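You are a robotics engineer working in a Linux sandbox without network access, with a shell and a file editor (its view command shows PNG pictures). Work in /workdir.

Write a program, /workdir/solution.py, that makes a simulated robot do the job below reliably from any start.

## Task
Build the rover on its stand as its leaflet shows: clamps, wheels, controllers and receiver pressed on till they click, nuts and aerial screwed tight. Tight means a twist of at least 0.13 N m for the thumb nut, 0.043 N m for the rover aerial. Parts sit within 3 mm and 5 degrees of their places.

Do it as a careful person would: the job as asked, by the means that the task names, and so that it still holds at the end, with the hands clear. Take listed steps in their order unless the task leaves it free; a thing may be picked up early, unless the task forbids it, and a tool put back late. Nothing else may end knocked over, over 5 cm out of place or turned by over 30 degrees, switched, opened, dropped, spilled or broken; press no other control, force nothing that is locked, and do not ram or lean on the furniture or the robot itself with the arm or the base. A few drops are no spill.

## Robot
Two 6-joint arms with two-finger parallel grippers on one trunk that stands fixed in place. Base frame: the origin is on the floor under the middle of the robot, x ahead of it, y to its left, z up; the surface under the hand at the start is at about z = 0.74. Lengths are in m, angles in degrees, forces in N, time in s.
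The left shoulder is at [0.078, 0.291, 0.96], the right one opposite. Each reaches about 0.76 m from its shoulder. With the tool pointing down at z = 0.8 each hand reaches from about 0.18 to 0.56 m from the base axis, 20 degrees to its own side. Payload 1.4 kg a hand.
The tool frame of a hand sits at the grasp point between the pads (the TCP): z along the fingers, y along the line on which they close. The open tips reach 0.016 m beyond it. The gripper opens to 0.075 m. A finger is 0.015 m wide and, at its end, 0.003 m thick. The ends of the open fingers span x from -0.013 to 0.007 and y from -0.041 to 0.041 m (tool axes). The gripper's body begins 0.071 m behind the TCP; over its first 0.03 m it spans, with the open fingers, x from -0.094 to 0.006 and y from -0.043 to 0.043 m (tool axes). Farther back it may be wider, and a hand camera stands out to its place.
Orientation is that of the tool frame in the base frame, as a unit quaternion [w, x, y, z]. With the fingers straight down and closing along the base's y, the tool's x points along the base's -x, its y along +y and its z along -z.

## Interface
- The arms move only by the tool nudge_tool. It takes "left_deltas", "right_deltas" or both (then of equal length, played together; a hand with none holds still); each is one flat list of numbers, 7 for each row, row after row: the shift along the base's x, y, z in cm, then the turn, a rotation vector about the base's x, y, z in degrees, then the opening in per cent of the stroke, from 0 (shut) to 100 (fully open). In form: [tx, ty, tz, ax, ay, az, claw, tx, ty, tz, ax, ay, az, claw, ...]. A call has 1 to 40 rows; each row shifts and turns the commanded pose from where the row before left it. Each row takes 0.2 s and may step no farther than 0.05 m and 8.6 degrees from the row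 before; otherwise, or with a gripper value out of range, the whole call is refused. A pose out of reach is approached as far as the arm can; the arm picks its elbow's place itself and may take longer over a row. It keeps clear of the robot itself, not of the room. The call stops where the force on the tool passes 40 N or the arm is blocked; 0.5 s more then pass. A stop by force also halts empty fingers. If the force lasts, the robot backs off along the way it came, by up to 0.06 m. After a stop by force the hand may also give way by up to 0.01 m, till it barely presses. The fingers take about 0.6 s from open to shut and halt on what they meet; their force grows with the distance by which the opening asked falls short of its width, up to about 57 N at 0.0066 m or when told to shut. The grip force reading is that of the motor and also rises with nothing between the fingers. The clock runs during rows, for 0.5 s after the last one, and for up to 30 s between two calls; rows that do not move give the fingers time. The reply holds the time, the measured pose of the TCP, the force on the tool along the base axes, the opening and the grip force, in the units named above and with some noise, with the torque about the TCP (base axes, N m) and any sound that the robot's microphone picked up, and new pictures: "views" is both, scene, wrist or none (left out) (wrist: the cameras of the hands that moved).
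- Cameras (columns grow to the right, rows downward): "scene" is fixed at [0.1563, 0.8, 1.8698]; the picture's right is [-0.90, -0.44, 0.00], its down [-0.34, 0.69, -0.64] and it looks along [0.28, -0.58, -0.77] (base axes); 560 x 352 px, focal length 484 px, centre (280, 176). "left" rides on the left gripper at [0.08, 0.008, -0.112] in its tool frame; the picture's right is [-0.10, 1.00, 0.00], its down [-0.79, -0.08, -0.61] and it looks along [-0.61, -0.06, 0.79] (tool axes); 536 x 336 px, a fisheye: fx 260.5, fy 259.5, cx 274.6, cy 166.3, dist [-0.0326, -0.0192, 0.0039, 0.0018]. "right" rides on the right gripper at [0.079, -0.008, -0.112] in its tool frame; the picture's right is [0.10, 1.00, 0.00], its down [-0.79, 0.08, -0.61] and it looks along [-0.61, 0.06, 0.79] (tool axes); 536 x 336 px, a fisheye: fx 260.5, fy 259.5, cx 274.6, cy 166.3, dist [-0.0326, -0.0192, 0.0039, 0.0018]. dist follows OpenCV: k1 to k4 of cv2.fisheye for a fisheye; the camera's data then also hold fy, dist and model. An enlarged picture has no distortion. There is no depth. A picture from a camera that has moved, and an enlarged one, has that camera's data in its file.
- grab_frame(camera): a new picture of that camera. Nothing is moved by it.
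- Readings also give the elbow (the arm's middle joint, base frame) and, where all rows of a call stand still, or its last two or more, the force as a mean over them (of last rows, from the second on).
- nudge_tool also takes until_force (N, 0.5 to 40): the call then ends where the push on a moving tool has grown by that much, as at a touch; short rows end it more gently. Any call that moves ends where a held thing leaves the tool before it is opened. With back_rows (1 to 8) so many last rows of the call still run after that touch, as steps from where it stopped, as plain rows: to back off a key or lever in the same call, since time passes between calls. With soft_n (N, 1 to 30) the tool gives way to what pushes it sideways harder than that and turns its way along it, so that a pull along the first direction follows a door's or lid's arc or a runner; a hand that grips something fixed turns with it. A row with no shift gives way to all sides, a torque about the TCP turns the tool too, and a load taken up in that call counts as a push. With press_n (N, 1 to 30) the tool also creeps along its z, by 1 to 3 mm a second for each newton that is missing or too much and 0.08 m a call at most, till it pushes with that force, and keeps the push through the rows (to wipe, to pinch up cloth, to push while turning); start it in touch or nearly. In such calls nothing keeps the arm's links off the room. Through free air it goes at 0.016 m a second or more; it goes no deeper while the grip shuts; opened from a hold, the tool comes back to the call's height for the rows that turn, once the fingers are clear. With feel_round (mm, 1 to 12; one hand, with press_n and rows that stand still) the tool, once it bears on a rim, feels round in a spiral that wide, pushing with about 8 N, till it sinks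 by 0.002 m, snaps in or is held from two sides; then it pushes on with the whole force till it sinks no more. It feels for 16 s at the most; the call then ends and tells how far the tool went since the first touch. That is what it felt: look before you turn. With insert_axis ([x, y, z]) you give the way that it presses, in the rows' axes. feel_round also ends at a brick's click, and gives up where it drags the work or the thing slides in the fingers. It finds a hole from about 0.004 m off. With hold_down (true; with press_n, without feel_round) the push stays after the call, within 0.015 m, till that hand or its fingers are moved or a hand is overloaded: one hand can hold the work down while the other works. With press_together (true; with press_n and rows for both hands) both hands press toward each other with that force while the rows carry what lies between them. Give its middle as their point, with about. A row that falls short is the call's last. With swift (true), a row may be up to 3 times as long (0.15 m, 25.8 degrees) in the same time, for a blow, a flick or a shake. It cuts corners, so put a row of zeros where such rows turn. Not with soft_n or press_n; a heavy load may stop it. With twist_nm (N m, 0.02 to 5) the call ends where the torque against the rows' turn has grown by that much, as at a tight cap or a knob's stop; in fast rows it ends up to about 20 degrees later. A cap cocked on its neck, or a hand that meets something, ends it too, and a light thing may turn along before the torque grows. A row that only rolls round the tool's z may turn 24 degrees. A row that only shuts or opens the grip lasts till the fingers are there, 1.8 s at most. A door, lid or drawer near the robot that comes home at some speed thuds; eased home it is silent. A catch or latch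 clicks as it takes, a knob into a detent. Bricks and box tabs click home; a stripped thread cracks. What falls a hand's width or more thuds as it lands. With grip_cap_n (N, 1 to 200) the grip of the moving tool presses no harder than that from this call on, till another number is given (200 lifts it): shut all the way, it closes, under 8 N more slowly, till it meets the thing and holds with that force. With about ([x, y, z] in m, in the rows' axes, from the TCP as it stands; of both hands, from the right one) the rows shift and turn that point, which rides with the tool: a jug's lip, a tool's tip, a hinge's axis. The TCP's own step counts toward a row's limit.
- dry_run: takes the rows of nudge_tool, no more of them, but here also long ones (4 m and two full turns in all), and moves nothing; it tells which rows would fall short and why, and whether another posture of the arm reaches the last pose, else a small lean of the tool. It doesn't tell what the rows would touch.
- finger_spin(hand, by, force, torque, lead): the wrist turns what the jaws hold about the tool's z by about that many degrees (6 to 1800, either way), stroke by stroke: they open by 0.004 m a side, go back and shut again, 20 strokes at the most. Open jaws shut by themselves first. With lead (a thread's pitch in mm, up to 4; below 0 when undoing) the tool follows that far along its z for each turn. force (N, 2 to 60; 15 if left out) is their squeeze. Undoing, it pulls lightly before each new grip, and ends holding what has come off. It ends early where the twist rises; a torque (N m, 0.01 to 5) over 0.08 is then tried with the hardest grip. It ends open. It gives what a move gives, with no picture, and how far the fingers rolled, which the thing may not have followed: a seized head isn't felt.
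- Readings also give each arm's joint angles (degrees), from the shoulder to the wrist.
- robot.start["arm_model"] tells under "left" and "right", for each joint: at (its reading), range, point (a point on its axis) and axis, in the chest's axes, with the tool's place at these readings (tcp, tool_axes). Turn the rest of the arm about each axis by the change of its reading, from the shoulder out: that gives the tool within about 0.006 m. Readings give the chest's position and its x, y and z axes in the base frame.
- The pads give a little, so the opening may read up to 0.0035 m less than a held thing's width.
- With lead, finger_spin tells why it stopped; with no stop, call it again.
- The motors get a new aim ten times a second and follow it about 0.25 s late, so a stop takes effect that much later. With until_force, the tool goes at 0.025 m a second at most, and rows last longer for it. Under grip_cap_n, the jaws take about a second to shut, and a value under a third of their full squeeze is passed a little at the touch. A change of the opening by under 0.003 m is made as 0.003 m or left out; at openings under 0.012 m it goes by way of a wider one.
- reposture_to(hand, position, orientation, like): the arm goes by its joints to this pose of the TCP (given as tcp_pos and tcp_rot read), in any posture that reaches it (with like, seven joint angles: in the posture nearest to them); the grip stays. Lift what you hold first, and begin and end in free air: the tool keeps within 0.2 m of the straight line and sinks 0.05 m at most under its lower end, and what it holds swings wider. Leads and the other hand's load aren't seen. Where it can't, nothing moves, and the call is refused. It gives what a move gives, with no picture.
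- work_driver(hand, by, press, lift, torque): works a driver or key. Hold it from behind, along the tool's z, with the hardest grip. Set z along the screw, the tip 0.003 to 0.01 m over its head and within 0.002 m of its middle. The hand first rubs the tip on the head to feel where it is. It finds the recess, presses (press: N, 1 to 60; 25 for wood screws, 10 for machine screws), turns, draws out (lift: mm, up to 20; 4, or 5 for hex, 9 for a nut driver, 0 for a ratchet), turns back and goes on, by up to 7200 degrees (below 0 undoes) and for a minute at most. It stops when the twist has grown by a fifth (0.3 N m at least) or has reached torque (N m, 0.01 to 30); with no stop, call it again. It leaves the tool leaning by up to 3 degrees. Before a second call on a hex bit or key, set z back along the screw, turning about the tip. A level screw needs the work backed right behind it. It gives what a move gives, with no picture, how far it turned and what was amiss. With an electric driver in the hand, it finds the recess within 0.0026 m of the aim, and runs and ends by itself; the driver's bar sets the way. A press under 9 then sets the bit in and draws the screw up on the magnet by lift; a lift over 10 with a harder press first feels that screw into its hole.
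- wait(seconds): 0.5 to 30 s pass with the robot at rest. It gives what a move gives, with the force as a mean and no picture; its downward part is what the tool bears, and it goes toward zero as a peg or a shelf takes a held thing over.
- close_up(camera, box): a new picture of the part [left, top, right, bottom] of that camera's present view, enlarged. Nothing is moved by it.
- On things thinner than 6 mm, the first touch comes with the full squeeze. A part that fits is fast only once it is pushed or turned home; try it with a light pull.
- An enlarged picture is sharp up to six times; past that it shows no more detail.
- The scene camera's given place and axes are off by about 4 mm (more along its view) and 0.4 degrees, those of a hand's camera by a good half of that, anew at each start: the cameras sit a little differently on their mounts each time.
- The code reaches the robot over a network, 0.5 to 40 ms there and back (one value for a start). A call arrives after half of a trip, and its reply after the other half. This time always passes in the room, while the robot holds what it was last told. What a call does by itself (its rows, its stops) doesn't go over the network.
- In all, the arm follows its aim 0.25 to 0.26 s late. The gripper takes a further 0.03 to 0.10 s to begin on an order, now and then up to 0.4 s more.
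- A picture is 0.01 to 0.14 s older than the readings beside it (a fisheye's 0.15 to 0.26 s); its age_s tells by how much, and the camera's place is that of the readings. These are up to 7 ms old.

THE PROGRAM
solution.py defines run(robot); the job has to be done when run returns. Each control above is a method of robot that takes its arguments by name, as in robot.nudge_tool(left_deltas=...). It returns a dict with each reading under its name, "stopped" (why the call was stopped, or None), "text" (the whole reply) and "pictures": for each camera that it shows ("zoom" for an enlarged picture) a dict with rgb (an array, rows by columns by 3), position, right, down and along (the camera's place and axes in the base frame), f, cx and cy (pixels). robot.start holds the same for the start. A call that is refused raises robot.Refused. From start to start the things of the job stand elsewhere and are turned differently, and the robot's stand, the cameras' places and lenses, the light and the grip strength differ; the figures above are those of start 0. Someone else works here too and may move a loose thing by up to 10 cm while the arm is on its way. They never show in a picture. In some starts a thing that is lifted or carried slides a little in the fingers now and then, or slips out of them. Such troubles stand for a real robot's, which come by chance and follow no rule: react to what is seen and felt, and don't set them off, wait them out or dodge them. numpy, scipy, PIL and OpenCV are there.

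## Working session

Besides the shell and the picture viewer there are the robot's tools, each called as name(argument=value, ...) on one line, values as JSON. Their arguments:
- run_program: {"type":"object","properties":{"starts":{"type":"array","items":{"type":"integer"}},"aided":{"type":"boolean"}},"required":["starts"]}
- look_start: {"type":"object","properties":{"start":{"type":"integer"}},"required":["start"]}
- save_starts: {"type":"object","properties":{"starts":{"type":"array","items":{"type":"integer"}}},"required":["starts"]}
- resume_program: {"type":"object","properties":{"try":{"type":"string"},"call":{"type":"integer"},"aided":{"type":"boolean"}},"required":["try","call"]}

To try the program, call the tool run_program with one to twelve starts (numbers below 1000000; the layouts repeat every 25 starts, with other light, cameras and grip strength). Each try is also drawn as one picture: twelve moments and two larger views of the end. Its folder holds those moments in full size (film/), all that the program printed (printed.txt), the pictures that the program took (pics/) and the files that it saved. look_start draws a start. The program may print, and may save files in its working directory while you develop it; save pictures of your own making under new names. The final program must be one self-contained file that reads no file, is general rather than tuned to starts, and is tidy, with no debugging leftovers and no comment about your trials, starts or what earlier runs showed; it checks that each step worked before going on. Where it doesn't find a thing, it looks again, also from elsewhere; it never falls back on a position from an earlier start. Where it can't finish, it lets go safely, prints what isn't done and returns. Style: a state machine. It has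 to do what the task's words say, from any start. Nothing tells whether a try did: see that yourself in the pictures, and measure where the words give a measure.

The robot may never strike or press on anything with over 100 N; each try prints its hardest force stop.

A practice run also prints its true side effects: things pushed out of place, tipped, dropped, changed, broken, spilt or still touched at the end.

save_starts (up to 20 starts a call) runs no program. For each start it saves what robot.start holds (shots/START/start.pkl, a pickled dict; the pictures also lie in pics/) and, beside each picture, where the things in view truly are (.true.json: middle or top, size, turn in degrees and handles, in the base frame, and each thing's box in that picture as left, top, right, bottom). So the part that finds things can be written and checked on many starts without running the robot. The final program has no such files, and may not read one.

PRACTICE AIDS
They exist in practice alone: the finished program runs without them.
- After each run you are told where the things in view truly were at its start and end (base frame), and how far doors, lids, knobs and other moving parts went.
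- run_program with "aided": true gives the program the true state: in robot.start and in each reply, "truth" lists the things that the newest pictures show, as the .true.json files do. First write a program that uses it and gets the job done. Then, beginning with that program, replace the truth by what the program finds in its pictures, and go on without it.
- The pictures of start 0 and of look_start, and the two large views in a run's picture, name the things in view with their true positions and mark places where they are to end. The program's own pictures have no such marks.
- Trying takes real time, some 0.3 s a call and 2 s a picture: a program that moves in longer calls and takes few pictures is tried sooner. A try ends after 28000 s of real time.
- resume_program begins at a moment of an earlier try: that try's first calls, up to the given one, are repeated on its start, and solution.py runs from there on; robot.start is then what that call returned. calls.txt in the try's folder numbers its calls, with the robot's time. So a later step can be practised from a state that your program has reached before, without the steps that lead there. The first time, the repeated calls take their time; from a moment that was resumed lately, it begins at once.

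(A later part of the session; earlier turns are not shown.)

```bash
cd /workdir; wc -l src/*.py; cat src/a_geometry.py
```

```text
   166 src/a_geometry.py
   127 src/b_models.py
   266 src/c_vision.py
   243 src/d_arms.py
   174 src/e_world.py
   308 src/f_plan.py
   296 src/g_job.py
   370 src/h_skills.py
   204 src/i_machine.py
  2154 total
"""Builds the rover on its stand, step by step as its leaflet shows.

The arms read their own pose some degrees off, so everything is guided by sight: solid models of the parts
are fitted to the edges in enlarged pictures, and each sight of the chassis improves the arms' calibration.
Poses are 4 x 4 matrices in metres; angles are in degrees; the models are written in millimetres.
"""
import functools
import itertools
from types import SimpleNamespace

import cv2
import numpy as np
from scipy.spatial import cKDTree
from scipy.spatial.transform import Rotation

MM = 0.001
UP = np.array([0.0, 0.0, 1.0])
TABLE = 0.74
STAND = 0.0325
SIDE = {'left': 1, 'right': -1}


# ---------------------------------------------------------------- poses

def rx(a):
    c, s = np.cos(np.radians(a)), np.sin(np.radians(a))
    return np.array([[1, 0, 0], [0, c, -s], [0, s, c]])


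def ry(a):
    c, s = np.cos(np.radians(a)), np.sin(np.radians(a))
    return np.array([[c, 0, s], [0, 1, 0], [-s, 0, c]])


def rz(a):
    c, s = np.cos(np.radians(a)), np.sin(np.radians(a))
    return np.array([[c, -s, 0], [s, c, 0], [0, 0, 1]])


def pose(R=None, p=(0, 0, 0)):
    M = np.eye(4)
    M[:3, 3] = p
    if R is not None:
        M[:3, :3] = R
    return M


def shift(x=0.0, y=0.0, z=0.0):
    """A pure shift, given in millimetres."""
    return pose(None, np.array([x, y, z]) * MM)


def nudged(M, step):
    """A pose, or a stack of poses, shifted along the base's axes."""
    M = M.copy()
    M[..., :3, 3] += step
    return M


def inv(M):
    return pose(M[:3, :3].T, -M[:3, :3].T @ M[:3, 3])


def move(M, points):
    return points @ M[:3, :3].T + M[:3, 3]


def turn_vector(R):
    return np.degrees(Rotation.from_matrix(R).as_rotvec())


def turn_matrix(v):
    return cv2.Rodrigues(np.radians(np.asarray(v, float)))[0]


def small_pose(x):
    """The pose of six numbers: a turn in degrees and a shift in millimetres."""
    return pose(turn_matrix(x[:3]), np.asarray(x[3:]) * MM)


def six_numbers(M):
    return np.r_[turn_vector(M[:3, :3]), M[:3, 3] / MM]


def carry_over(M):
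    """Takes the six numbers of a small motion from the frame M to the frame that M is given in."""
    R = M[:3, :3]
    return np.block([[R, np.zeros((3, 3))], [np.cross(M[:3, 3] / MM, R.T).T * np.pi / 180, R]])


def doubt(sigmas, frame=np.eye(4)):
    """The covariance of six independent errors that are given in the axes of frame."""
    A = carry_over(frame) * np.asarray(sigmas, float)
    return A @ A.T


def level(M):
    """The frame at M's origin with the base's axes, as seen from M."""
    return inv(M) @ pose(None, M[:3, 3])


def square_to(v):
    """Two unit vectors at right angles to v and to each other."""
    return np.linalg.svd(v[None])[2][1:]


def heading(v):
    return np.degrees(np.arctan2(v[1], v[0]))


def wrap(a):
    return (a + 180) % 360 - 180


def tool_axes(yaw, lean, side=0.0):
    """Fingers down and camera behind, leaned outward about the closing line, then sideways, then turned."""
    return rz(yaw) @ ry(-lean) @ rx(side) @ np.diag([-1.0, 1.0, -1.0])


# ---------------------------------------------------------------- the arm's kinematics

UPPER, FORE, ELBOW_STEP, WRIST, HAND, CRANK = 0.264, 0.245, 0.06, 0.074, 0.1657, 0.044
LOW = np.array([-75.0, -88, 22, -88, 2, -118])
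HIGH = np.array([75.0, 118, 150, 88, 178, 118])


def shoulder(hand):
    return np.array([0.06, 0.3 * SIDE[hand], 0.96])


def links(hand, q):
    """The frames after each joint, and last the TCP."""
    s = SIDE[hand]
    steps = [pose(rz(-s * q[0]), shoulder(hand)), pose(ry(q[1]), (0.02, 0, 0)), pose(ry(q[2]), (0, 0, UPPER)),
             pose(ry(q[3]), (-ELBOW_STEP, 0, FORE)), pose(rx(-s * (q[4] - 90)), (0, 0, WRIST)), pose(rz(-s * q[5])),
             pose(None, (CRANK, 0, HAND))]
    return list(itertools.accumulate(steps, np.matmul))


def forward(hand, q):
    return links(hand, q)[-1]


def inverse(hand, M):
    """The joint angles for a TCP pose, or for a stack of them. Out of reach, the elbow comes out straight."""
    s, x, z = SIDE[hand], M[..., :3, 0].T, M[..., :3, 2].T
    w = (M[..., :3, 3] - shoulder(hand)).T - HAND * z - CRANK * x
    yaw = np.arctan2(w[1], w[0])
    (x_out, x_side), (z_out, z_side) = ((np.cos(yaw) * v[0] + np.sin(yaw) * v[1],
                                         np.cos(yaw) * v[1] - np.sin(yaw) * v[0]) for v in (x, z))
    pitch, swing = np.arctan2(z_out, z[2]) % (2 * np.pi), np.arcsin(np.clip(z_side, -1, 1))
    roll = np.arctan2(np.cos(swing) * x_side - np.sin(swing) * (np.sin(pitch) * x_out + np.cos(pitch) * x[2]),
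                      np.cos(pitch) * x_out - np.sin(pitch) * x[2])
    out, up = np.hypot(w[0], w[1]) - 0.02 - WRIST * np.sin(pitch), w[2] - WRIST * np.cos(pitch)
    fore = np.hypot(FORE, ELBOW_STEP)
    bend = np.arccos(np.clip((out ** 2 + up ** 2 - UPPER ** 2 - fore ** 2) / (2 * UPPER * fore), -1, 1))
    lift = np.arctan2(out, up) - np.arctan2(fore * np.sin(bend), UPPER + fore * np.cos(bend))
    elbow = bend + np.arctan2(ELBOW_STEP, FORE)
    return np.degrees([-s * yaw, lift, elbow, pitch - lift - elbow, np.pi / 2 + s * swing, -s * roll]).T


def joint_motions(hand, q, frame):
    """For each joint (a column), the six numbers of the motion that one degree gives, in the axes of frame."""
    s, back = -SIDE[hand], inv(frame)
    return np.array([sign * carry_over(back @ link)[:, axis]
                     for link, axis, sign in zip(links(hand, q), (2, 1, 1, 1, 0, 2), (s, 1, 1, 1, s, s))]).T
```

```bash
cd /workdir; cat src/d_arms.py; cat dev/harness.py dev/full.py dev/s_019.py dev/ed.py
```

```text
from c_vision import *  #dev


# ---------------------------------------------------------------- the arms and their calibration

STROKE = 0.075
PLAY = 0.11
HOME = np.array([0, 10, 90, 80, 90, 0.0])
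LAG = np.array([0.11, 0.33, 0.16, 0.13, 0.14, 0.14])
STIFFNESS = np.array([1.4, 1.4, 1.4, 0.175, 0.175, 0.175])
MOST_LAG = 18.5
PRESSES = (5, 10, 14, 17, 20, 23, 26, 29, 32)
SLANTS = np.array([r * rz(a)[:2, 0] for r in np.arange(0, 0.56, 0.025) for a in range(0, 360, 15)])


class Trouble(Exception):
    """A step did not come off as planned."""


def steps_between(A, B, length, angle):
    """Poses on the straight way from A to B, at most that many metres and degrees apart."""
    way, turn = B[:3, 3] - A[:3, 3], turn_vector(B[:3, :3] @ A[:3, :3].T)
    n = int(max(np.linalg.norm(way) / length, np.linalg.norm(turn) / angle)) + 1
    return [pose(turn_matrix(turn * k / n) @ A[:3, :3], A[:3, 3] + way * k / n) for k in range(1, n + 1)]


def gap(A, B):
    """The turn (degrees) and the shift (millimetres) from A to B, along the base's axes."""
    return np.r_[turn_vector(B[:3, :3] @ A[:3, :3].T), (B[:3, 3] - A[:3, 3]) / MM]


def beyond(M, x):
    """The pose whose gap from M is x."""
    return pose(turn_matrix(x[:3]) @ M[:3, :3], M[:3, 3] + x[3:] * MM)


class Arm:
    """One arm. 'read' and 'aim' are poses as the robot counts them; all others are true poses."""

    def __init__(self, hand, robot):
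        self.hand, self.robot = hand, robot
        self.calibration, self.play, self.yaw = Calibration(hand), 0.0, None
        self.claw, self.load, self.clicked, self.sag = 100.0, None, False, np.zeros(3)
        self.lens = {k: robot.start['pictures'][hand][k] for k in ('f', 'cx', 'cy')}
        self.update(robot.start)
        self.aim, self.other = self.read, None
        self.mount = inv(self.read) @ camera_pose(robot.start['pictures'][hand])

    def update(self, reply):
        w, x, y, z = reply[self.hand + '_tcp_rot']
        self.read = pose(Rotation.from_quat([x, y, z, w]).as_matrix(), reply[self.hand + '_tcp_pos'])
        self.q = np.delete(np.array(reply[self.hand + '_joint angles'], float), 2)
        self.width = reply[self.hand + '_grip_width']
        self.force = np.array(reply.get(self.hand + '_mean force', reply[self.hand + '_wrist_force']), float)
        self.torque = np.array(reply[self.hand + '_torque'], float)
        yaw = inverse(self.hand, self.read)[0]
        self.play = float(np.clip(self.play - (yaw - (self.yaw or yaw)), -PLAY, PLAY))
        self.yaw = yaw

    @property
    def pose(self):
        return self.calibration.tool(self)

    def joints(self, M):
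        """The joint readings at which the tool truly stands at a pose, or at each of a stack of poses."""
        base, tool = self.calibration.ends()
        return inverse(self.hand, inv(base) @ M @ inv(tool)) - self.calibration.offsets(self.play)

    def at(self, q):
        base, tool = self.calibration.ends()
        return base @ forward(self.hand, q + self.calibration.offsets(self.play)) @ tool

    def as_read(self, M):
        return forward(self.hand, self.joints(M))

    def room(self, M):
        """How many degrees the joints keep from their ends at a pose, or at a stack of poses; below 0 is out of reach."""
        q = self.joints(M)
        return np.minimum(np.minimum(q - LOW, HIGH - q).min(-1), q[..., 2] + self.calibration.x[2] - LOW[2])

    def send(self, aims, still=0, **options):
        """Plays aims as rows, then stands still; returns why the call was stopped, if it was."""
        rows = []
        for M in aims:
            for step in steps_between(self.aim, M, 0.048, 8.4):
                x = gap(self.aim, step)
                rows.append([*(x[3:] / 10), *x[:3], self.claw])
                self.aim = step
        rows += [[0, 0, 0, 0, 0, 0, self.claw]] * still
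        for i in range(0, len(rows), 40):
            deltas = {self.hand + '_deltas': [float(v) for row in rows[i:i + 40] for v in row]}
            self.reply = self.robot.nudge_tool(**deltas, **options)
            self.update(self.reply)
            self.clicked |= any(word in str(self.reply.get('heard')) for word in ('snap', 'click'))
            if self.reply['stopped']:
                self.other.update(self.reply)
                self.aim, self.other.aim = self.read, self.other.read
                return self.reply['stopped']
        return None

    def led(self, poses):
        """Aims for a way through poses, with each joint led by as much as its friction holds it back."""
        q = self.joints(np.array([self.pose, *poses]))
        ways = np.diff(q, axis=0)
        return [nudged(forward(self.hand, a), self.sag) for a in q[1:] + LAG * np.tanh(ways * len(ways) / 0.08)]

    def follow(self, poses, still=1):
        stopped = self.send(self.led(poses), still)
        if stopped and 'left the tool' in stopped and not self.load:
            stopped = self.send(self.led(poses[np.argmin([np.abs(gap(self.pose, M)).sum() for M in poses]):]), still)
        if stopped:
            raise Trouble(f'the {self.hand} arm {stopped}')

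    def line(self, M, step=0.012, still=1):
        self.follow(steps_between(self.pose, M, step, 400 * step), still)

    def allow_for(self, miss):
        self.sag = np.clip(self.sag + 0.4 * miss, -2.5 * MM, 2.5 * MM)

    def settle(self, M, slack, point=np.eye(4), tries=3):
        """Goes to M anew until a frame on the tool rests within slack (millimetres along the base's axes) of its place."""
        for _ in range(tries):
            miss = (M @ point - self.pose @ point)[:3, 3]
            if (np.abs(miss) < np.array(slack) * MM).all():
                break
            self.allow_for(miss)
            self.line(M, still=0)

    def motions(self, M, point):
        """How each joint moves a point on the tool, which stands at M."""
        at = inv(self.calibration.ends()[0]) @ pose(None, point)
        return joint_motions(self.hand, self.joints(M) + self.calibration.offsets(self.play), at)

    def pushing(self, M, force, point, twist=0.0):
        """The aim that makes the soft joints, held at M, press with force (N) at point and twist about the vertical."""
        motions = self.motions(M, point)
        torques = motions[3:].T @ np.asarray(force, float) * MM * 180 / np.pi + motions[2] * twist
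        return forward(self.hand, self.joints(M) + torques / STIFFNESS)

    def straightest(self, M, push, point, force):
        """A force with that part along push, slanted no more than is needed to keep the tool's lag behind its aim
        under the angle at which the arm counts as blocked; or None."""
        motions = self.motions(M, point)
        lag = motions[:3] / STIFFNESS @ motions[3:].T * MM * 180 / np.pi
        forces = force * (push + SLANTS @ square_to(push))
        fine = (np.linalg.norm(forces @ lag.T, axis=1) < MOST_LAG) & (np.linalg.norm(forces, axis=1) < 35)
        return forces[fine.argmax()] if fine.any() else None

    def lean_on(self, M, force, point, steps=2, still=1):
        """Leans, held at the tool pose M, with a force at a point."""
        way = gap(self.aim, self.pushing(M, force, point))
        return self.send([beyond(self.aim, way * k / steps) for k in range(1, steps + 1)], still)

    def press(self, M, push, point, forces=PRESSES):
        """Presses at a point along the direction push, ever harder, until something clicks or the arm can do no more."""
        for force in (self.straightest(M, push, point, f) for f in forces):
            if force is None or self.clicked or np.linalg.norm(np.cross(gap(M, self.pose)[3:], push)) > 7:
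                break
            stopped = self.lean_on(M, force, point)
            say('     press', force, gap(M, self.pose), self.force)  #dev
            if stopped:
                break
        self.lean_on(M, 0.5 * push, point, steps=5)

    def open_to(self, width, still=2, **options):
        self.claw = float(np.clip(100 * width / STROKE, 0, 100))
        self.send([], still, **options)

    def look(self, centre, radius):
        """An enlarged picture of the ball of that radius round a point."""
        p = move(inv(self.pose @ self.calibration.mount @ self.mount), np.asarray(centre, float))
        angle, half = np.arctan2(np.hypot(p[0], p[1]), p[2]), self.lens['f'] * np.arctan(radius / np.linalg.norm(p))
        uv = self.lens['f'] * angle * (1 - 0.04 * angle ** 2) * p[:2] / (np.hypot(p[0], p[1]) + 1e-9)
        half = np.clip(half, 42, 166)
        uv = np.clip(uv + (self.lens['cx'], self.lens['cy']), half, np.array([536, 336]) - half)
        reply = self.robot.close_up(camera=self.hand, box=[int(v) for v in (*(uv - half), *(uv + half))])
        view = view_of(reply['pictures']['zoom'])
        view.arm, view.q, view.play, view.read, view.width = self, self.q, self.play, self.read, self.width
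        view.local = inv(self.read) @ view.pose
        view.pose, view.tool = self.calibration.camera(view), inv(self.calibration.mount @ view.local)
        return view


class Calibration:
    """What one arm misreads: six joint offsets, its base's pose, a turn of its camera and a shift of its tool."""

    def __init__(self, hand):
        self.hand, self.sights, self.x, self.camera_shift = hand, [], np.zeros(18), np.zeros(3)
        self.pivot, hidden = pose(None, forward(hand, HOME)[:3, 3]), np.eye(18)
        hidden[9:12, :6] = -joint_motions(hand, HOME, self.pivot)[3:]
        spread = hidden * [1, 0.8, 0.8, 3.5, 2.5, 3, 0.7, 0.7, 0.05, 10, 10, 5, 0.25, 0.25, 0.25, 1, 1, 2]
        self.covariance = spread @ spread.T
        self.prior = np.linalg.inv(self.covariance)

    def offsets(self, play):
        return self.x[:6] + np.r_[play, np.zeros(5)]

    def ends(self):
        """The errors of base and tool, as motions."""
        return self.pivot @ small_pose(self.x[6:12]) @ inv(self.pivot), shift(*self.x[15:])

    @property
    def mount(self):
        """The camera's error, as a motion in the tool's frame."""
        return pose(turn_matrix(self.x[12:15])) @ pose(None, self.camera_shift)

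    def tool(self, state):
        """The true pose that goes with a reading."""
        base, tool = self.ends()
        return base @ forward(self.hand, state.q + self.offsets(state.play)) @ inv(forward(self.hand, state.q)) @ state.read @ tool

    def camera(self, view):
        return self.tool(view) @ self.mount @ view.local

    def slopes(self, view, frame):
        """How a thing at frame seems to move in the view for each number, and the noise that no number explains."""
        tool = inv(frame) @ self.tool(view)
        J = -np.c_[joint_motions(self.hand, view.q + self.offsets(view.play), inv(self.ends()[0]) @ frame),
                   carry_over(inv(frame) @ self.pivot), carry_over(tool)]
        return J, 0.003 * np.outer(J[:, 0], J[:, 0]) + doubt([0.06, 0.06, 0.06, 0.3, 0.3, 0.3], tool)

    def doubt(self, view, frame):
        """The covariance of where the view shows a thing that stands at frame."""
        J, noise = self.slopes(view, frame)
        return J @ self.covariance @ J.T + noise

    def add(self, view, frame, fit):
        """Learns from the sight of a thing whose place is known."""
        sight = SimpleNamespace(q=view.q, play=view.play, read=view.read, local=view.local, frame=frame, pose=fit.pose,
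                                covariance=np.linalg.inv(fit.information + 1e-3 * np.eye(6)))
        self.sights = self.sights[:8] + self.sights[8:][-14:] + [sight]
        for _ in range(3 if len(self.sights) < 8 else 1):
            information, pull = self.prior.copy(), -self.prior @ self.x
            for sight in self.sights:
                J, noise = self.slopes(sight, sight.frame)
                miss = six_numbers(inv(sight.frame) @ self.camera(sight) @ sight.pose)
                noise = noise + sight.covariance
                odd = miss @ np.linalg.solve(noise + J @ self.covariance @ J.T, miss)
                weight = np.linalg.inv(noise) / max(1.0, odd / 15)
                information += J.T @ weight @ J
                pull += J.T @ weight @ miss
            self.covariance = np.linalg.inv(information)
            self.x = self.x + self.covariance @ pull
"""Development only: traces, checkpoints."""
import re,sys,os,pickle,time,builtins,json
sys.path.insert(0,'/workdir/src'); sys.path.insert(0,'/workdir/dev')
from dv import *
class Link:
    def __init__(s,robot,calls=0): s.robot=robot; s.calls=calls; s.start=robot.start; s.Refused=robot.Refused; s.t=robot.start['t']; s.log=[]
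    def __getattr__(s,name):
        if name.startswith('__'): raise AttributeError(name)
        def call(**k):
            r=getattr(s.robot,name)(**k); s.calls+=1; s.t=r.get('t',s.t)
            if r.get('stopped'): say('   !',name,'stopped:',r.get('stopped'))
            for line in str(r.get('text','')).split('\n'):
                bare=re.sub(r'[-\d.]+','#',line)[:200]
                if not re.match('t:|left|right|chest|truth|stopped|stops so|# times',bare): say('   TEXT',line[:300])
            if r.get('truth'): H.truth=r['truth']
            return r
        return call
    def __reduce__(s): return (int,(s.calls,))
H=SimpleNamespace(truth=[],lines=set(),link=None,n=0,pictures=True)
def say(*a):
    with open('log.txt','a') as f: print(f'[{H.link.calls} {H.link.t:.0f}s]' if H.link else '',*[np.round(x,2) if isinstance(x,(float,np.ndarray,np.floating)) else x for x in a],file=f)
def trace(tag,view,fit,solids,others,guess,sure=0.0):
    H.n+=1; name=f'{H.link.calls:04d}_{tag}' if H.link else f'x{H.n}_{tag}'
    while os.path.exists(f'tr/{name}.jpg'): name=name[:4]+'x'+name[4:]
    d=gap_(view.pose@guess,view.pose@fit.pose)
    say('  see',tag,'found',fit.found,'sure',sure,'surprise',round(fit.surprise,1),'moved',d)
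    if H.pictures:
        os.makedirs('tr',exist_ok=True)
        Image.fromarray(draw(view,[(solids,fit.pose)],others,scale=1,text=f'{name} {fit.found:.2f}')).save(f'tr/{name}.jpg',quality=88)
        pickle.dump(dict(rgb=view.rgb,f=view.f,centre=view.centre,pose=view.pose,fit=fit.pose,guess=guess,tool=getattr(view,'tool',None),width=getattr(view,'width',None)),open(f'tr/{name}.pkl','wb'))
def gap_(A,B): return np.r_[turn_vector(B[:3,:3]@A[:3,:3].T),(B[:3,3]-A[:3,3])/MM]
def keep(name,x): pickle.dump(x,open(name+'.pkl','wb'))
def checkpoint(job,label):
    os.makedirs('ck',exist_ok=True); pickle.dump(job,open(f'ck/{H.link.calls:04d}_{label}.pkl','wb'))
builtins.say,builtins.trace,builtins.keep,builtins.checkpoint=say,trace,keep,checkpoint
def start_no(): return int(os.getcwd().split('_start')[1].split('_')[0].split('/')[0])
def truth(*names):
    for t in H.truth:
        if any(n in str(t.get('name')) for n in names): say('   TRUTH',{k:v for k,v in t.items() if k not in('size','box','handles','boxes')})
def begin(robot,cls):
    """A fresh job, or the one saved at the moment that this run resumes from."""
    if robot.start['t']>0:
        best=None
        for f in sorted(glob.glob('/workdir/runs/*/ck/*.pkl'),key=os.path.getmtime):
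            if f.split('/')[3].split('_start')[1].split('_')[0]==os.getcwd().split('_start')[1].split('_')[0] and f.split('/')[3][:3]+'/'+f.split('/')[-1][:4] in open('/workdir/dev/resume.txt').read().split(): best=f
        job=pickle.load(open(best,'rb')); H.link=Link(robot,job.robot); job.robot=H.link
        for a in job.arms: a.robot=H.link
        say('resumed',best)
        return job
    H.link=Link(robot); return cls(H.link)
import sys; sys.path.insert(0,'/workdir/dev')
from harness import *
from i_machine import *
def run(robot): begin(robot,Builder).run()
import sys; sys.path.insert(0,'/workdir/dev')
from harness import *
from i_machine import *
ONLY={3:[0,1,4,6,7],5:[2,3,5,8,9],4:[11,16,17],2:[11,17,16],8:[11,14,15],9:[10,11,16],6:[0,1,4,6,7]}
def run(robot):
    choose=Builder.do_choose
    def do_choose(self):
        for i,s in enumerate(self.seats): s.done|=i not in ONLY[start_no()]
        return choose(self)
    Builder.do_choose=do_choose
    job=begin(robot,Builder)
    job.run()
def edit(p,*pairs):
    p='/workdir/src/'+p; s=open(p).read()
    for a,b in pairs:
        if isinstance(a,tuple):
            i=s.index(a[0]); j=s.index(a[1],i) if a[1] else len(s); s=s[:i]+b+s[j:]
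        else:
            assert s.count(a)==1,(s.count(a),a); s=s.replace(a,b)
    open(p,'w').write(s)
```

```bash
cd /workdir; cat src/g_job.py
```

```text
from f_plan import *  #dev


# ---------------------------------------------------------------- the job

PARK = np.array([0, -50, 110, 85, 90, 0.0])
STANCES = ((25, 0, 0), (25, 0, 70), (35, 35, 30), (55, 0, 0), (40, 0, 0, 0.22), (35, -35, -30), (25, 0, -70), (10, 0, 0))
SEARCH_ORDER = (('chassis',), ('rack',), ('holder', 'deck', 'battery'),
                ('clamp', 'motor', 'nut', 'controller', 'receiver', 'wheel', 'aerial'))
SWEEP = [(x, y) for i, y in enumerate((-0.09, -0.27, -0.45, 0.09, 0.27, 0.45)) for x in (0.38, 0.55, 0.72)[::(-1) ** i]]
THREADS = {'nut': SimpleNamespace(length=4.6, pitch=0.8, tight=0.13, grip=50),
           'aerial': SimpleNamespace(length=4.6, pitch=0.8, tight=0.043, grip=28)}


class Seat:
    """A part's place on its base. The part comes from the side way, can first touch at the height rim (mm), is in
    its seat below the height inside, and is then left to rest, pressed till it clicks, poked home or screwed down."""

    def __init__(self, name, base, home, rim, inside, finish='rest', way=(0, 0, 1), poses=None):
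        self.name, self.base, self.home, self.poses = name, base, home, poses or [home]
        self.rim, self.inside, self.finish, self.way = rim * MM, inside * MM, finish, np.array(way, float)
        self.sway = ((0,), (0,))
        self.thing, self.fast, self.done = None, False, False


def motor_seat(x, side):
    """A motor comes down a little too far out, to pass the socket, and then moves in, to pass the wall."""
    seat = Seat('motor', 'chassis', shift(x, side * 35.4, 10) @ pose(rz(90 * side) @ ry(90)), SOCKET_TOP, 2.5)
    seat.sway = ((16.5, 18.5), (-0.6, 1.4))
    return seat


def clamp_seat(x):
    """A clamp is held with a finger under it, so it is left with its peg half in, leaning away from the hand."""
    poses = [shift(x, 0, SOCKET_TOP - 3.8) @ pose(ry(10) @ rx(side)) @ shift(z=12) @ CROSS for side in (-4, 4)]
    return Seat('clamp', 'chassis', shift(x, 0, SOCKET_TOP) @ CROSS, 5, 1.8, 'poke', poses=poses)


def screw_seat(name, x, foot, top):
    """A threaded part is left where its thread begins."""
    start = foot + THREADS[name].length
    return Seat(name, 'deck', shift(x, 0, foot), top - start, (top - start) / 2, 'screw', poses=[shift(x, 0, start)])


def leaflet():
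    """The steps in the leaflet's order; within a step, the far places come first."""
    corners = list(itertools.product((AXLE, -AXLE), (1, -1)))
    return [*[motor_seat(x, s) for x, s in corners], clamp_seat(AXLE), clamp_seat(-AXLE),
            *[Seat('wheel', 'chassis', shift(x, s * 63, 10) @ pose(rz(90 - 90 * s) @ rx(-90)), 12, 5.5, 'click', (0, s, 0))
              for x, s in corners],
            Seat('battery', 'chassis', np.eye(4), 5.4, 2.7),
            Seat('deck', 'chassis', shift(z=POST_TOP), STUD_TOP - POST_TOP, 3),
            *[screw_seat('nut', x, DECK_FLOOR, STUD_TOP - POST_TOP) for x in (POST, -POST)],
            *[Seat('controller', 'deck', shift(x, 0, DECK_FLOOR + 1) @ CROSS, 3.3, 2.3, 'click') for x in (CONTROLLER_X, -CONTROLLER_X)],
            Seat('receiver', 'deck', shift(RECEIVER_X, 0, DECK_FLOOR + 1) @ CROSS, 3.3, 2.3, 'click'),
            screw_seat('aerial', MAST, MAST_FOOT, MAST_TOP)]


class Workbench:
    """The two arms and what is known of the things before them, with the basic moves and looks."""

    def __init__(self, robot):
        self.robot, self.arms = robot, [Arm(hand, robot) for hand in SIDE]
        self.arms[0].other, self.arms[1].other = self.arms[::-1]
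        self.things, self.frame, self.seats = [], [], leaflet()

    @property
    def chassis(self):
        return self.frame[0]

    def loose(self, name):
        return [t for t in self.things if t.name == name and t.parent is None]

    def missing(self):
        return [name for name in KINDS if sum(t.name == name for t in self.things) < KINDS[name].count]

    def points(self, without=None):
        return np.vstack([move(t.pose, SURFACES[t.name]) for t in self.things if t is not without and t.parent not in self.arms])

    def later_points(self, thing):
        """What will stand round a part by its turn: all that does now, and the parts fitted earlier with their ways in."""
        earlier = itertools.takewhile(lambda seat: seat.name != thing.name, self.seats)
        return np.vstack([self.points(thing)] + [
            move(self.chassis.pose @ nudged(seat.home, d * seat.way), SURFACES[seat.name])
            for seat in earlier if seat.base == 'chassis' and not seat.done for d in (0, 0.02 * (1 - seat.way[2]))])

    def bodies(self, view, *without):
        """All that may hide something in a view."""
        back = inv(view.pose)
        near = [t for t in self.things if t not in without
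                and view.inside(view.pixel(move(back @ t.pose, SURFACES[t.name][::5])), -10).any()]
        hands = []
        if hasattr(view, 'arm'):
            other = view.arm.other
            hands = [(fingers(round(view.width, 4)), view.tool), (fingers(round(other.width, 4)), back @ other.pose)]
        return [(t.solids, back @ t.pose) for t in near] + hands

    # ------------------------------------------------------------ moving

    def travel(self, arm, M, still=1):
        """Goes to M by the joints, with the other arm out of the way."""
        self.park(arm.other)
        self.swing(arm, M, still)

    def park(self, arm):
        if np.abs(inverse(arm.hand, arm.aim) - PARK).max() > 15:
            self.swing(arm, arm.at(PARK), 0)

    def swing(self, arm, M, still):
        """Keeps hand and load high enough over all that stands on the table."""
        shape = hand_shape(STROKE)[2]
        if arm.load:
            shape = np.vstack([shape, move(arm.load.local, SURFACES[arm.load.name][::10])])
        ceiling = max(TABLE + HEADROOM, self.points()[:, 2].max() + 0.02 if self.things else 0)
        start, end = arm.q, arm.joints(M)
        path = []
        for q in np.linspace(start, end, int(np.abs(end - start).max() / 6) + 2):
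            P = arm.at(q)
            P = nudged(P, UP * max(0, ceiling - move(P, shape)[:, 2].min()))
            path.append(arm.at(np.clip(arm.joints(P), LOW, HIGH)))
        arm.sag = arm.sag / 2
        arm.follow(path + [M], still)

    def viewpoint(self, arm, target, lean, side=0.0, roll=0.0, distance=0.11):
        """A tool pose that shows the target, leaned as asked or as much more as the arm's reach needs."""
        for more in range(0, 60, 5):
            R = tool_axes(heading(target - shoulder(arm.hand)), lean + more, side) @ rz(roll)
            M = pose(R, target - distance * R[:, 2])
            M[2, 3] += max(0, TABLE + HEADROOM - move(M, hand_shape(STROKE)[2])[:, 2].min())
            if arm.room(M) > 4:
                return M
        return None

    def openness(self, arm, M, points, without=None):
        """The share of the points that nothing hides from the hand's camera at the tool pose M."""
        back = inv(M @ arm.mount)
        points = move(back, points)
        bodies = [(t.solids, back @ t.pose) for t in self.things if t is not without and t.parent not in self.arms]
        return np.mean(cast(bodies, points / points[:, 2:])[0] > points[:, 2] - 2 * MM)

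    def viewpoints(self, points, without=None, distance=0.11):
        """The arms and tool poses that show the points, best first."""
        found, target = [], points.mean(0)
        for arm, (side, roll) in itertools.product(self.arms, ((0, 0), (0, 90), (0, -90), (30, 0), (-30, 0))):
            M = self.viewpoint(arm, target, 20, side, roll, distance)
            if M is not None:
                far = np.linalg.norm(target - shoulder(arm.hand))
                found.append((self.openness(arm, M, points, without) - (abs(roll) + abs(side)) / 600 - far, arm, M))
        return [f[1:] for f in sorted(found, key=lambda f: -f[0])]

    # ------------------------------------------------------------ looking

    def sight_chassis(self, view, tries=12):
        """The chassis's pose as a hand's view shows it, or None. The arm's calibration learns from the sight."""
        calibration, known = view.arm.calibration, self.chassis.pose
        solids = self.chassis.solids + [s.moved(t.local) for t in self.frame[1:] for s in t.solids]
        guess, others = inv(view.pose) @ known, self.bodies(view, *self.frame)
        fit = locate(view, solids, guess, 2 * calibration.doubt(view, known) + doubt([0.1] * 3 + [0.4] * 3), others, tries)
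        trace('chassis', view, fit, solids, others, guess)  #dev
        if fit.found < 0.5:
            return None
        calibration.add(view, known, fit)
        view.pose = calibration.camera(view)
        return view.pose @ fit.pose

    def measure_camera(self, arm):
        """Finds how the camera sits on the hand from how it sees the fingers."""
        arm.open_to(0.03)
        view = arm.look(move(arm.pose, np.array([0, 0, -0.005])), 0.04)
        solids = fingers(round(view.width, 4), 'grey')
        fit = locate(view, solids, view.tool, doubt([0.2, 0.2, 0.2, 2, 2, 4], inv(view.tool)))
        trace('fingers', view, fit, solids, (), view.tool)  #dev
        arm.open_to(STROKE, 3)
        if fit.found > 0.4:
            tip = np.array([0, 0, 0.01])
            arm.calibration.camera_shift = tip - move(inv(view.tool) @ fit.pose, tip)

    def calibrate(self, arm):
        """Looks at the chassis from many sides; returns how often it was found."""
        target = move(self.chassis.pose, np.array([0, 0, 0.01]))
        stances = [M for M in (self.viewpoint(arm, target, *stance) for stance in STANCES) if M is not None]
        seen = 0
        for i, M in enumerate(stances):
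            self.travel(arm, M, 2)
            if i == 0:
                self.measure_camera(arm)
            seen += self.sight_chassis(arm.look(target, 0.125), 150 if seen < 3 else 40) is not None
        return seen

    def add(self, thing):
        """Notes a thing with what it holds. The wheels stand in their racks as they will sit on that side of the rover."""
        self.things.append(thing)
        say('   found', thing.name, thing.pose[:3, 3] / MM, thing.merit)  #dev
        if thing.name == 'chassis':
            thing.put(pose(rz(heading(thing.pose[:, 0])), (*thing.pose[:2, 3], TABLE + STAND)))
            self.frame = [thing]
        for name, M in CONTENTS.get(thing.name, []):
            if name in self.missing():
                if name == 'wheel' and thing.pose[1, 3] < self.chassis.pose[1, 3]:
                    M = M @ pose(ry(180))
                self.things.append(Thing(name, thing.pose @ M))
                self.things[-1].home = thing

    def discover(self, view):
        """Notes all missing things that a view shows."""
        for names in SEARCH_ORDER:
            if self.frame or 'chassis' in names:
                for thing in detect(view, [n for n in names if n in self.missing()], self.things, self.bodies(view)):
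                    self.add(thing)

    def look_from_above(self):
        for arm in self.arms:
            self.park(arm)
        view = overview(self.robot)
        keep(f'overview{len(self.things) or ""}', (view.rgb, view.f, view.centre, view.pose))  #dev
        self.discover(view)

    def look_round(self, point, radius=0.06):
        """Looks for missing things round a point on the table, with a hand's camera."""
        point = np.r_[point[:2], TABLE + 0.008]
        ring = np.array([point + r * radius * rz(a)[:, 0] for r in (0.3, 1) for a in range(0, 360, 30)])
        for arm, M in self.viewpoints(ring, distance=0.18)[:1]:
            arm.claw = 100.0
            self.travel(arm, M, 2)
            view = arm.look(point, 0.17)
            trace('round', view, Fit(inv(view.pose) @ self.chassis.pose), self.chassis.solids[:2], (), inv(view.pose) @ self.chassis.pose)  #dev
            self.discover(view)

    def sweep(self, names):
        """Looks over the whole table, patch by patch, until none of these kinds is missing."""
        for x, y in SWEEP:
            if set(names) & set(self.missing()):
                self.look_round((x, self.chassis.pose[1, 3] + y))

    # ------------------------------------------------------------ planning

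    def staging_places(self, thing):
        """Poses on free parts of the table where a part can be laid down to be taken anew."""
        shape, around = SURFACES[thing.name][::7], cKDTree(self.points(thing)[:, :2])
        sort, middle, places = KINDS[thing.name], self.chassis.pose[1, 3], []
        for yaw in range(0, 20 if thing.name in THREADS else sort.period, 20):
            spots = [pose(rz(yaw), (x, middle + y, TABLE)) @ sort.rests[0]
                     for x in np.arange(0.32, 0.57, 0.04) for y in np.arange(-0.42, 0.33, 0.04)]
            places += [M for M in spots if around.query(move(M, shape)[:, :2], distance_upper_bound=0.022)[0].min() > 1]
        return places[::1 + len(places) // 250]

    def base_of(self, seat):
        return next(t for t in self.frame if t.name == seat.base)

    def targets(self, seat):
        M, around = self.base_of(seat).pose, self.points(seat.thing)
        return [Station(seat.name, M @ P, around, M[:3, :3] @ seat.way, turning=seat.finish == 'screw') for P in seat.poses]

    def sources(self, things, skews, around=None):
        """The stations of loose parts; at a skew, the shutting fingers are left to turn the part by that much."""
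        return [Station(t.name, t.pose @ level(t.pose) @ pose(rz(skew)) @ inv(level(t.pose)),
                        self.points(t) if around is None else around, thing=t, skewed=skew != 0)
                for t in things for skew in skews if not (skew and t.home)]

    def awkward(self, thing):
        """Whether a loose part will be out of reach by its turn, or in the way before it."""
        later = self.later_points(thing)
        if cKDTree(later[len(self.points(thing)):]).query(move(thing.pose, SURFACES[thing.name]))[0].min() < 4 * MM:
            return True
        return not any(station.can_take(self.arms) for station in self.sources([thing], (0, -15, 15), later))

    def by_stage(self, sources, targets):
        """The best carry of a part to a staging place from which it can go to one of the targets."""
        thing, found = sources[0].thing, []
        around = self.points(thing)
        stages = [Station(thing.name, P, around, UP) for P in self.staging_places(thing)]
        costs = [hope(self.arms, sources, [s]) + hope(self.arms, [s], targets) for s in stages]
        for i in np.argsort(costs)[:min(np.isfinite(costs).sum(), 12)]:
            first = best_carry(self.arms, sources, [stages[i]])
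            second = first and best_carry(self.arms, [Station(thing.name, stages[i].pose, around)], targets)
            if second:
                first.cost, first.staged = first.cost + second.cost, True
                found.append(first)
            if len(found) == 4:
                break
        return cheapest(found)

    def route(self, things, seat):
        """The next carry toward a seat: straight there if one grip suits both ends, else to a staging place."""
        targets = self.targets(seat)
        for skews in ((0,), (-15, 15), (-30, 30)):
            sources = [s for s in self.sources(things, skews) if s.can_take(self.arms)]
            direct = [s for s in sources if s.thing.rest is not None or s.thing.home]
            best = best_carry(self.arms, direct, targets) if direct else None
            if best and best.cost < 4:
                return best
            for source in sorted(sources, key=lambda s: min(s.strain(arm).min() for arm in self.arms)):
                best = cheapest([best, self.by_stage([source], targets)])
                if best:
                    return best
        return None
```

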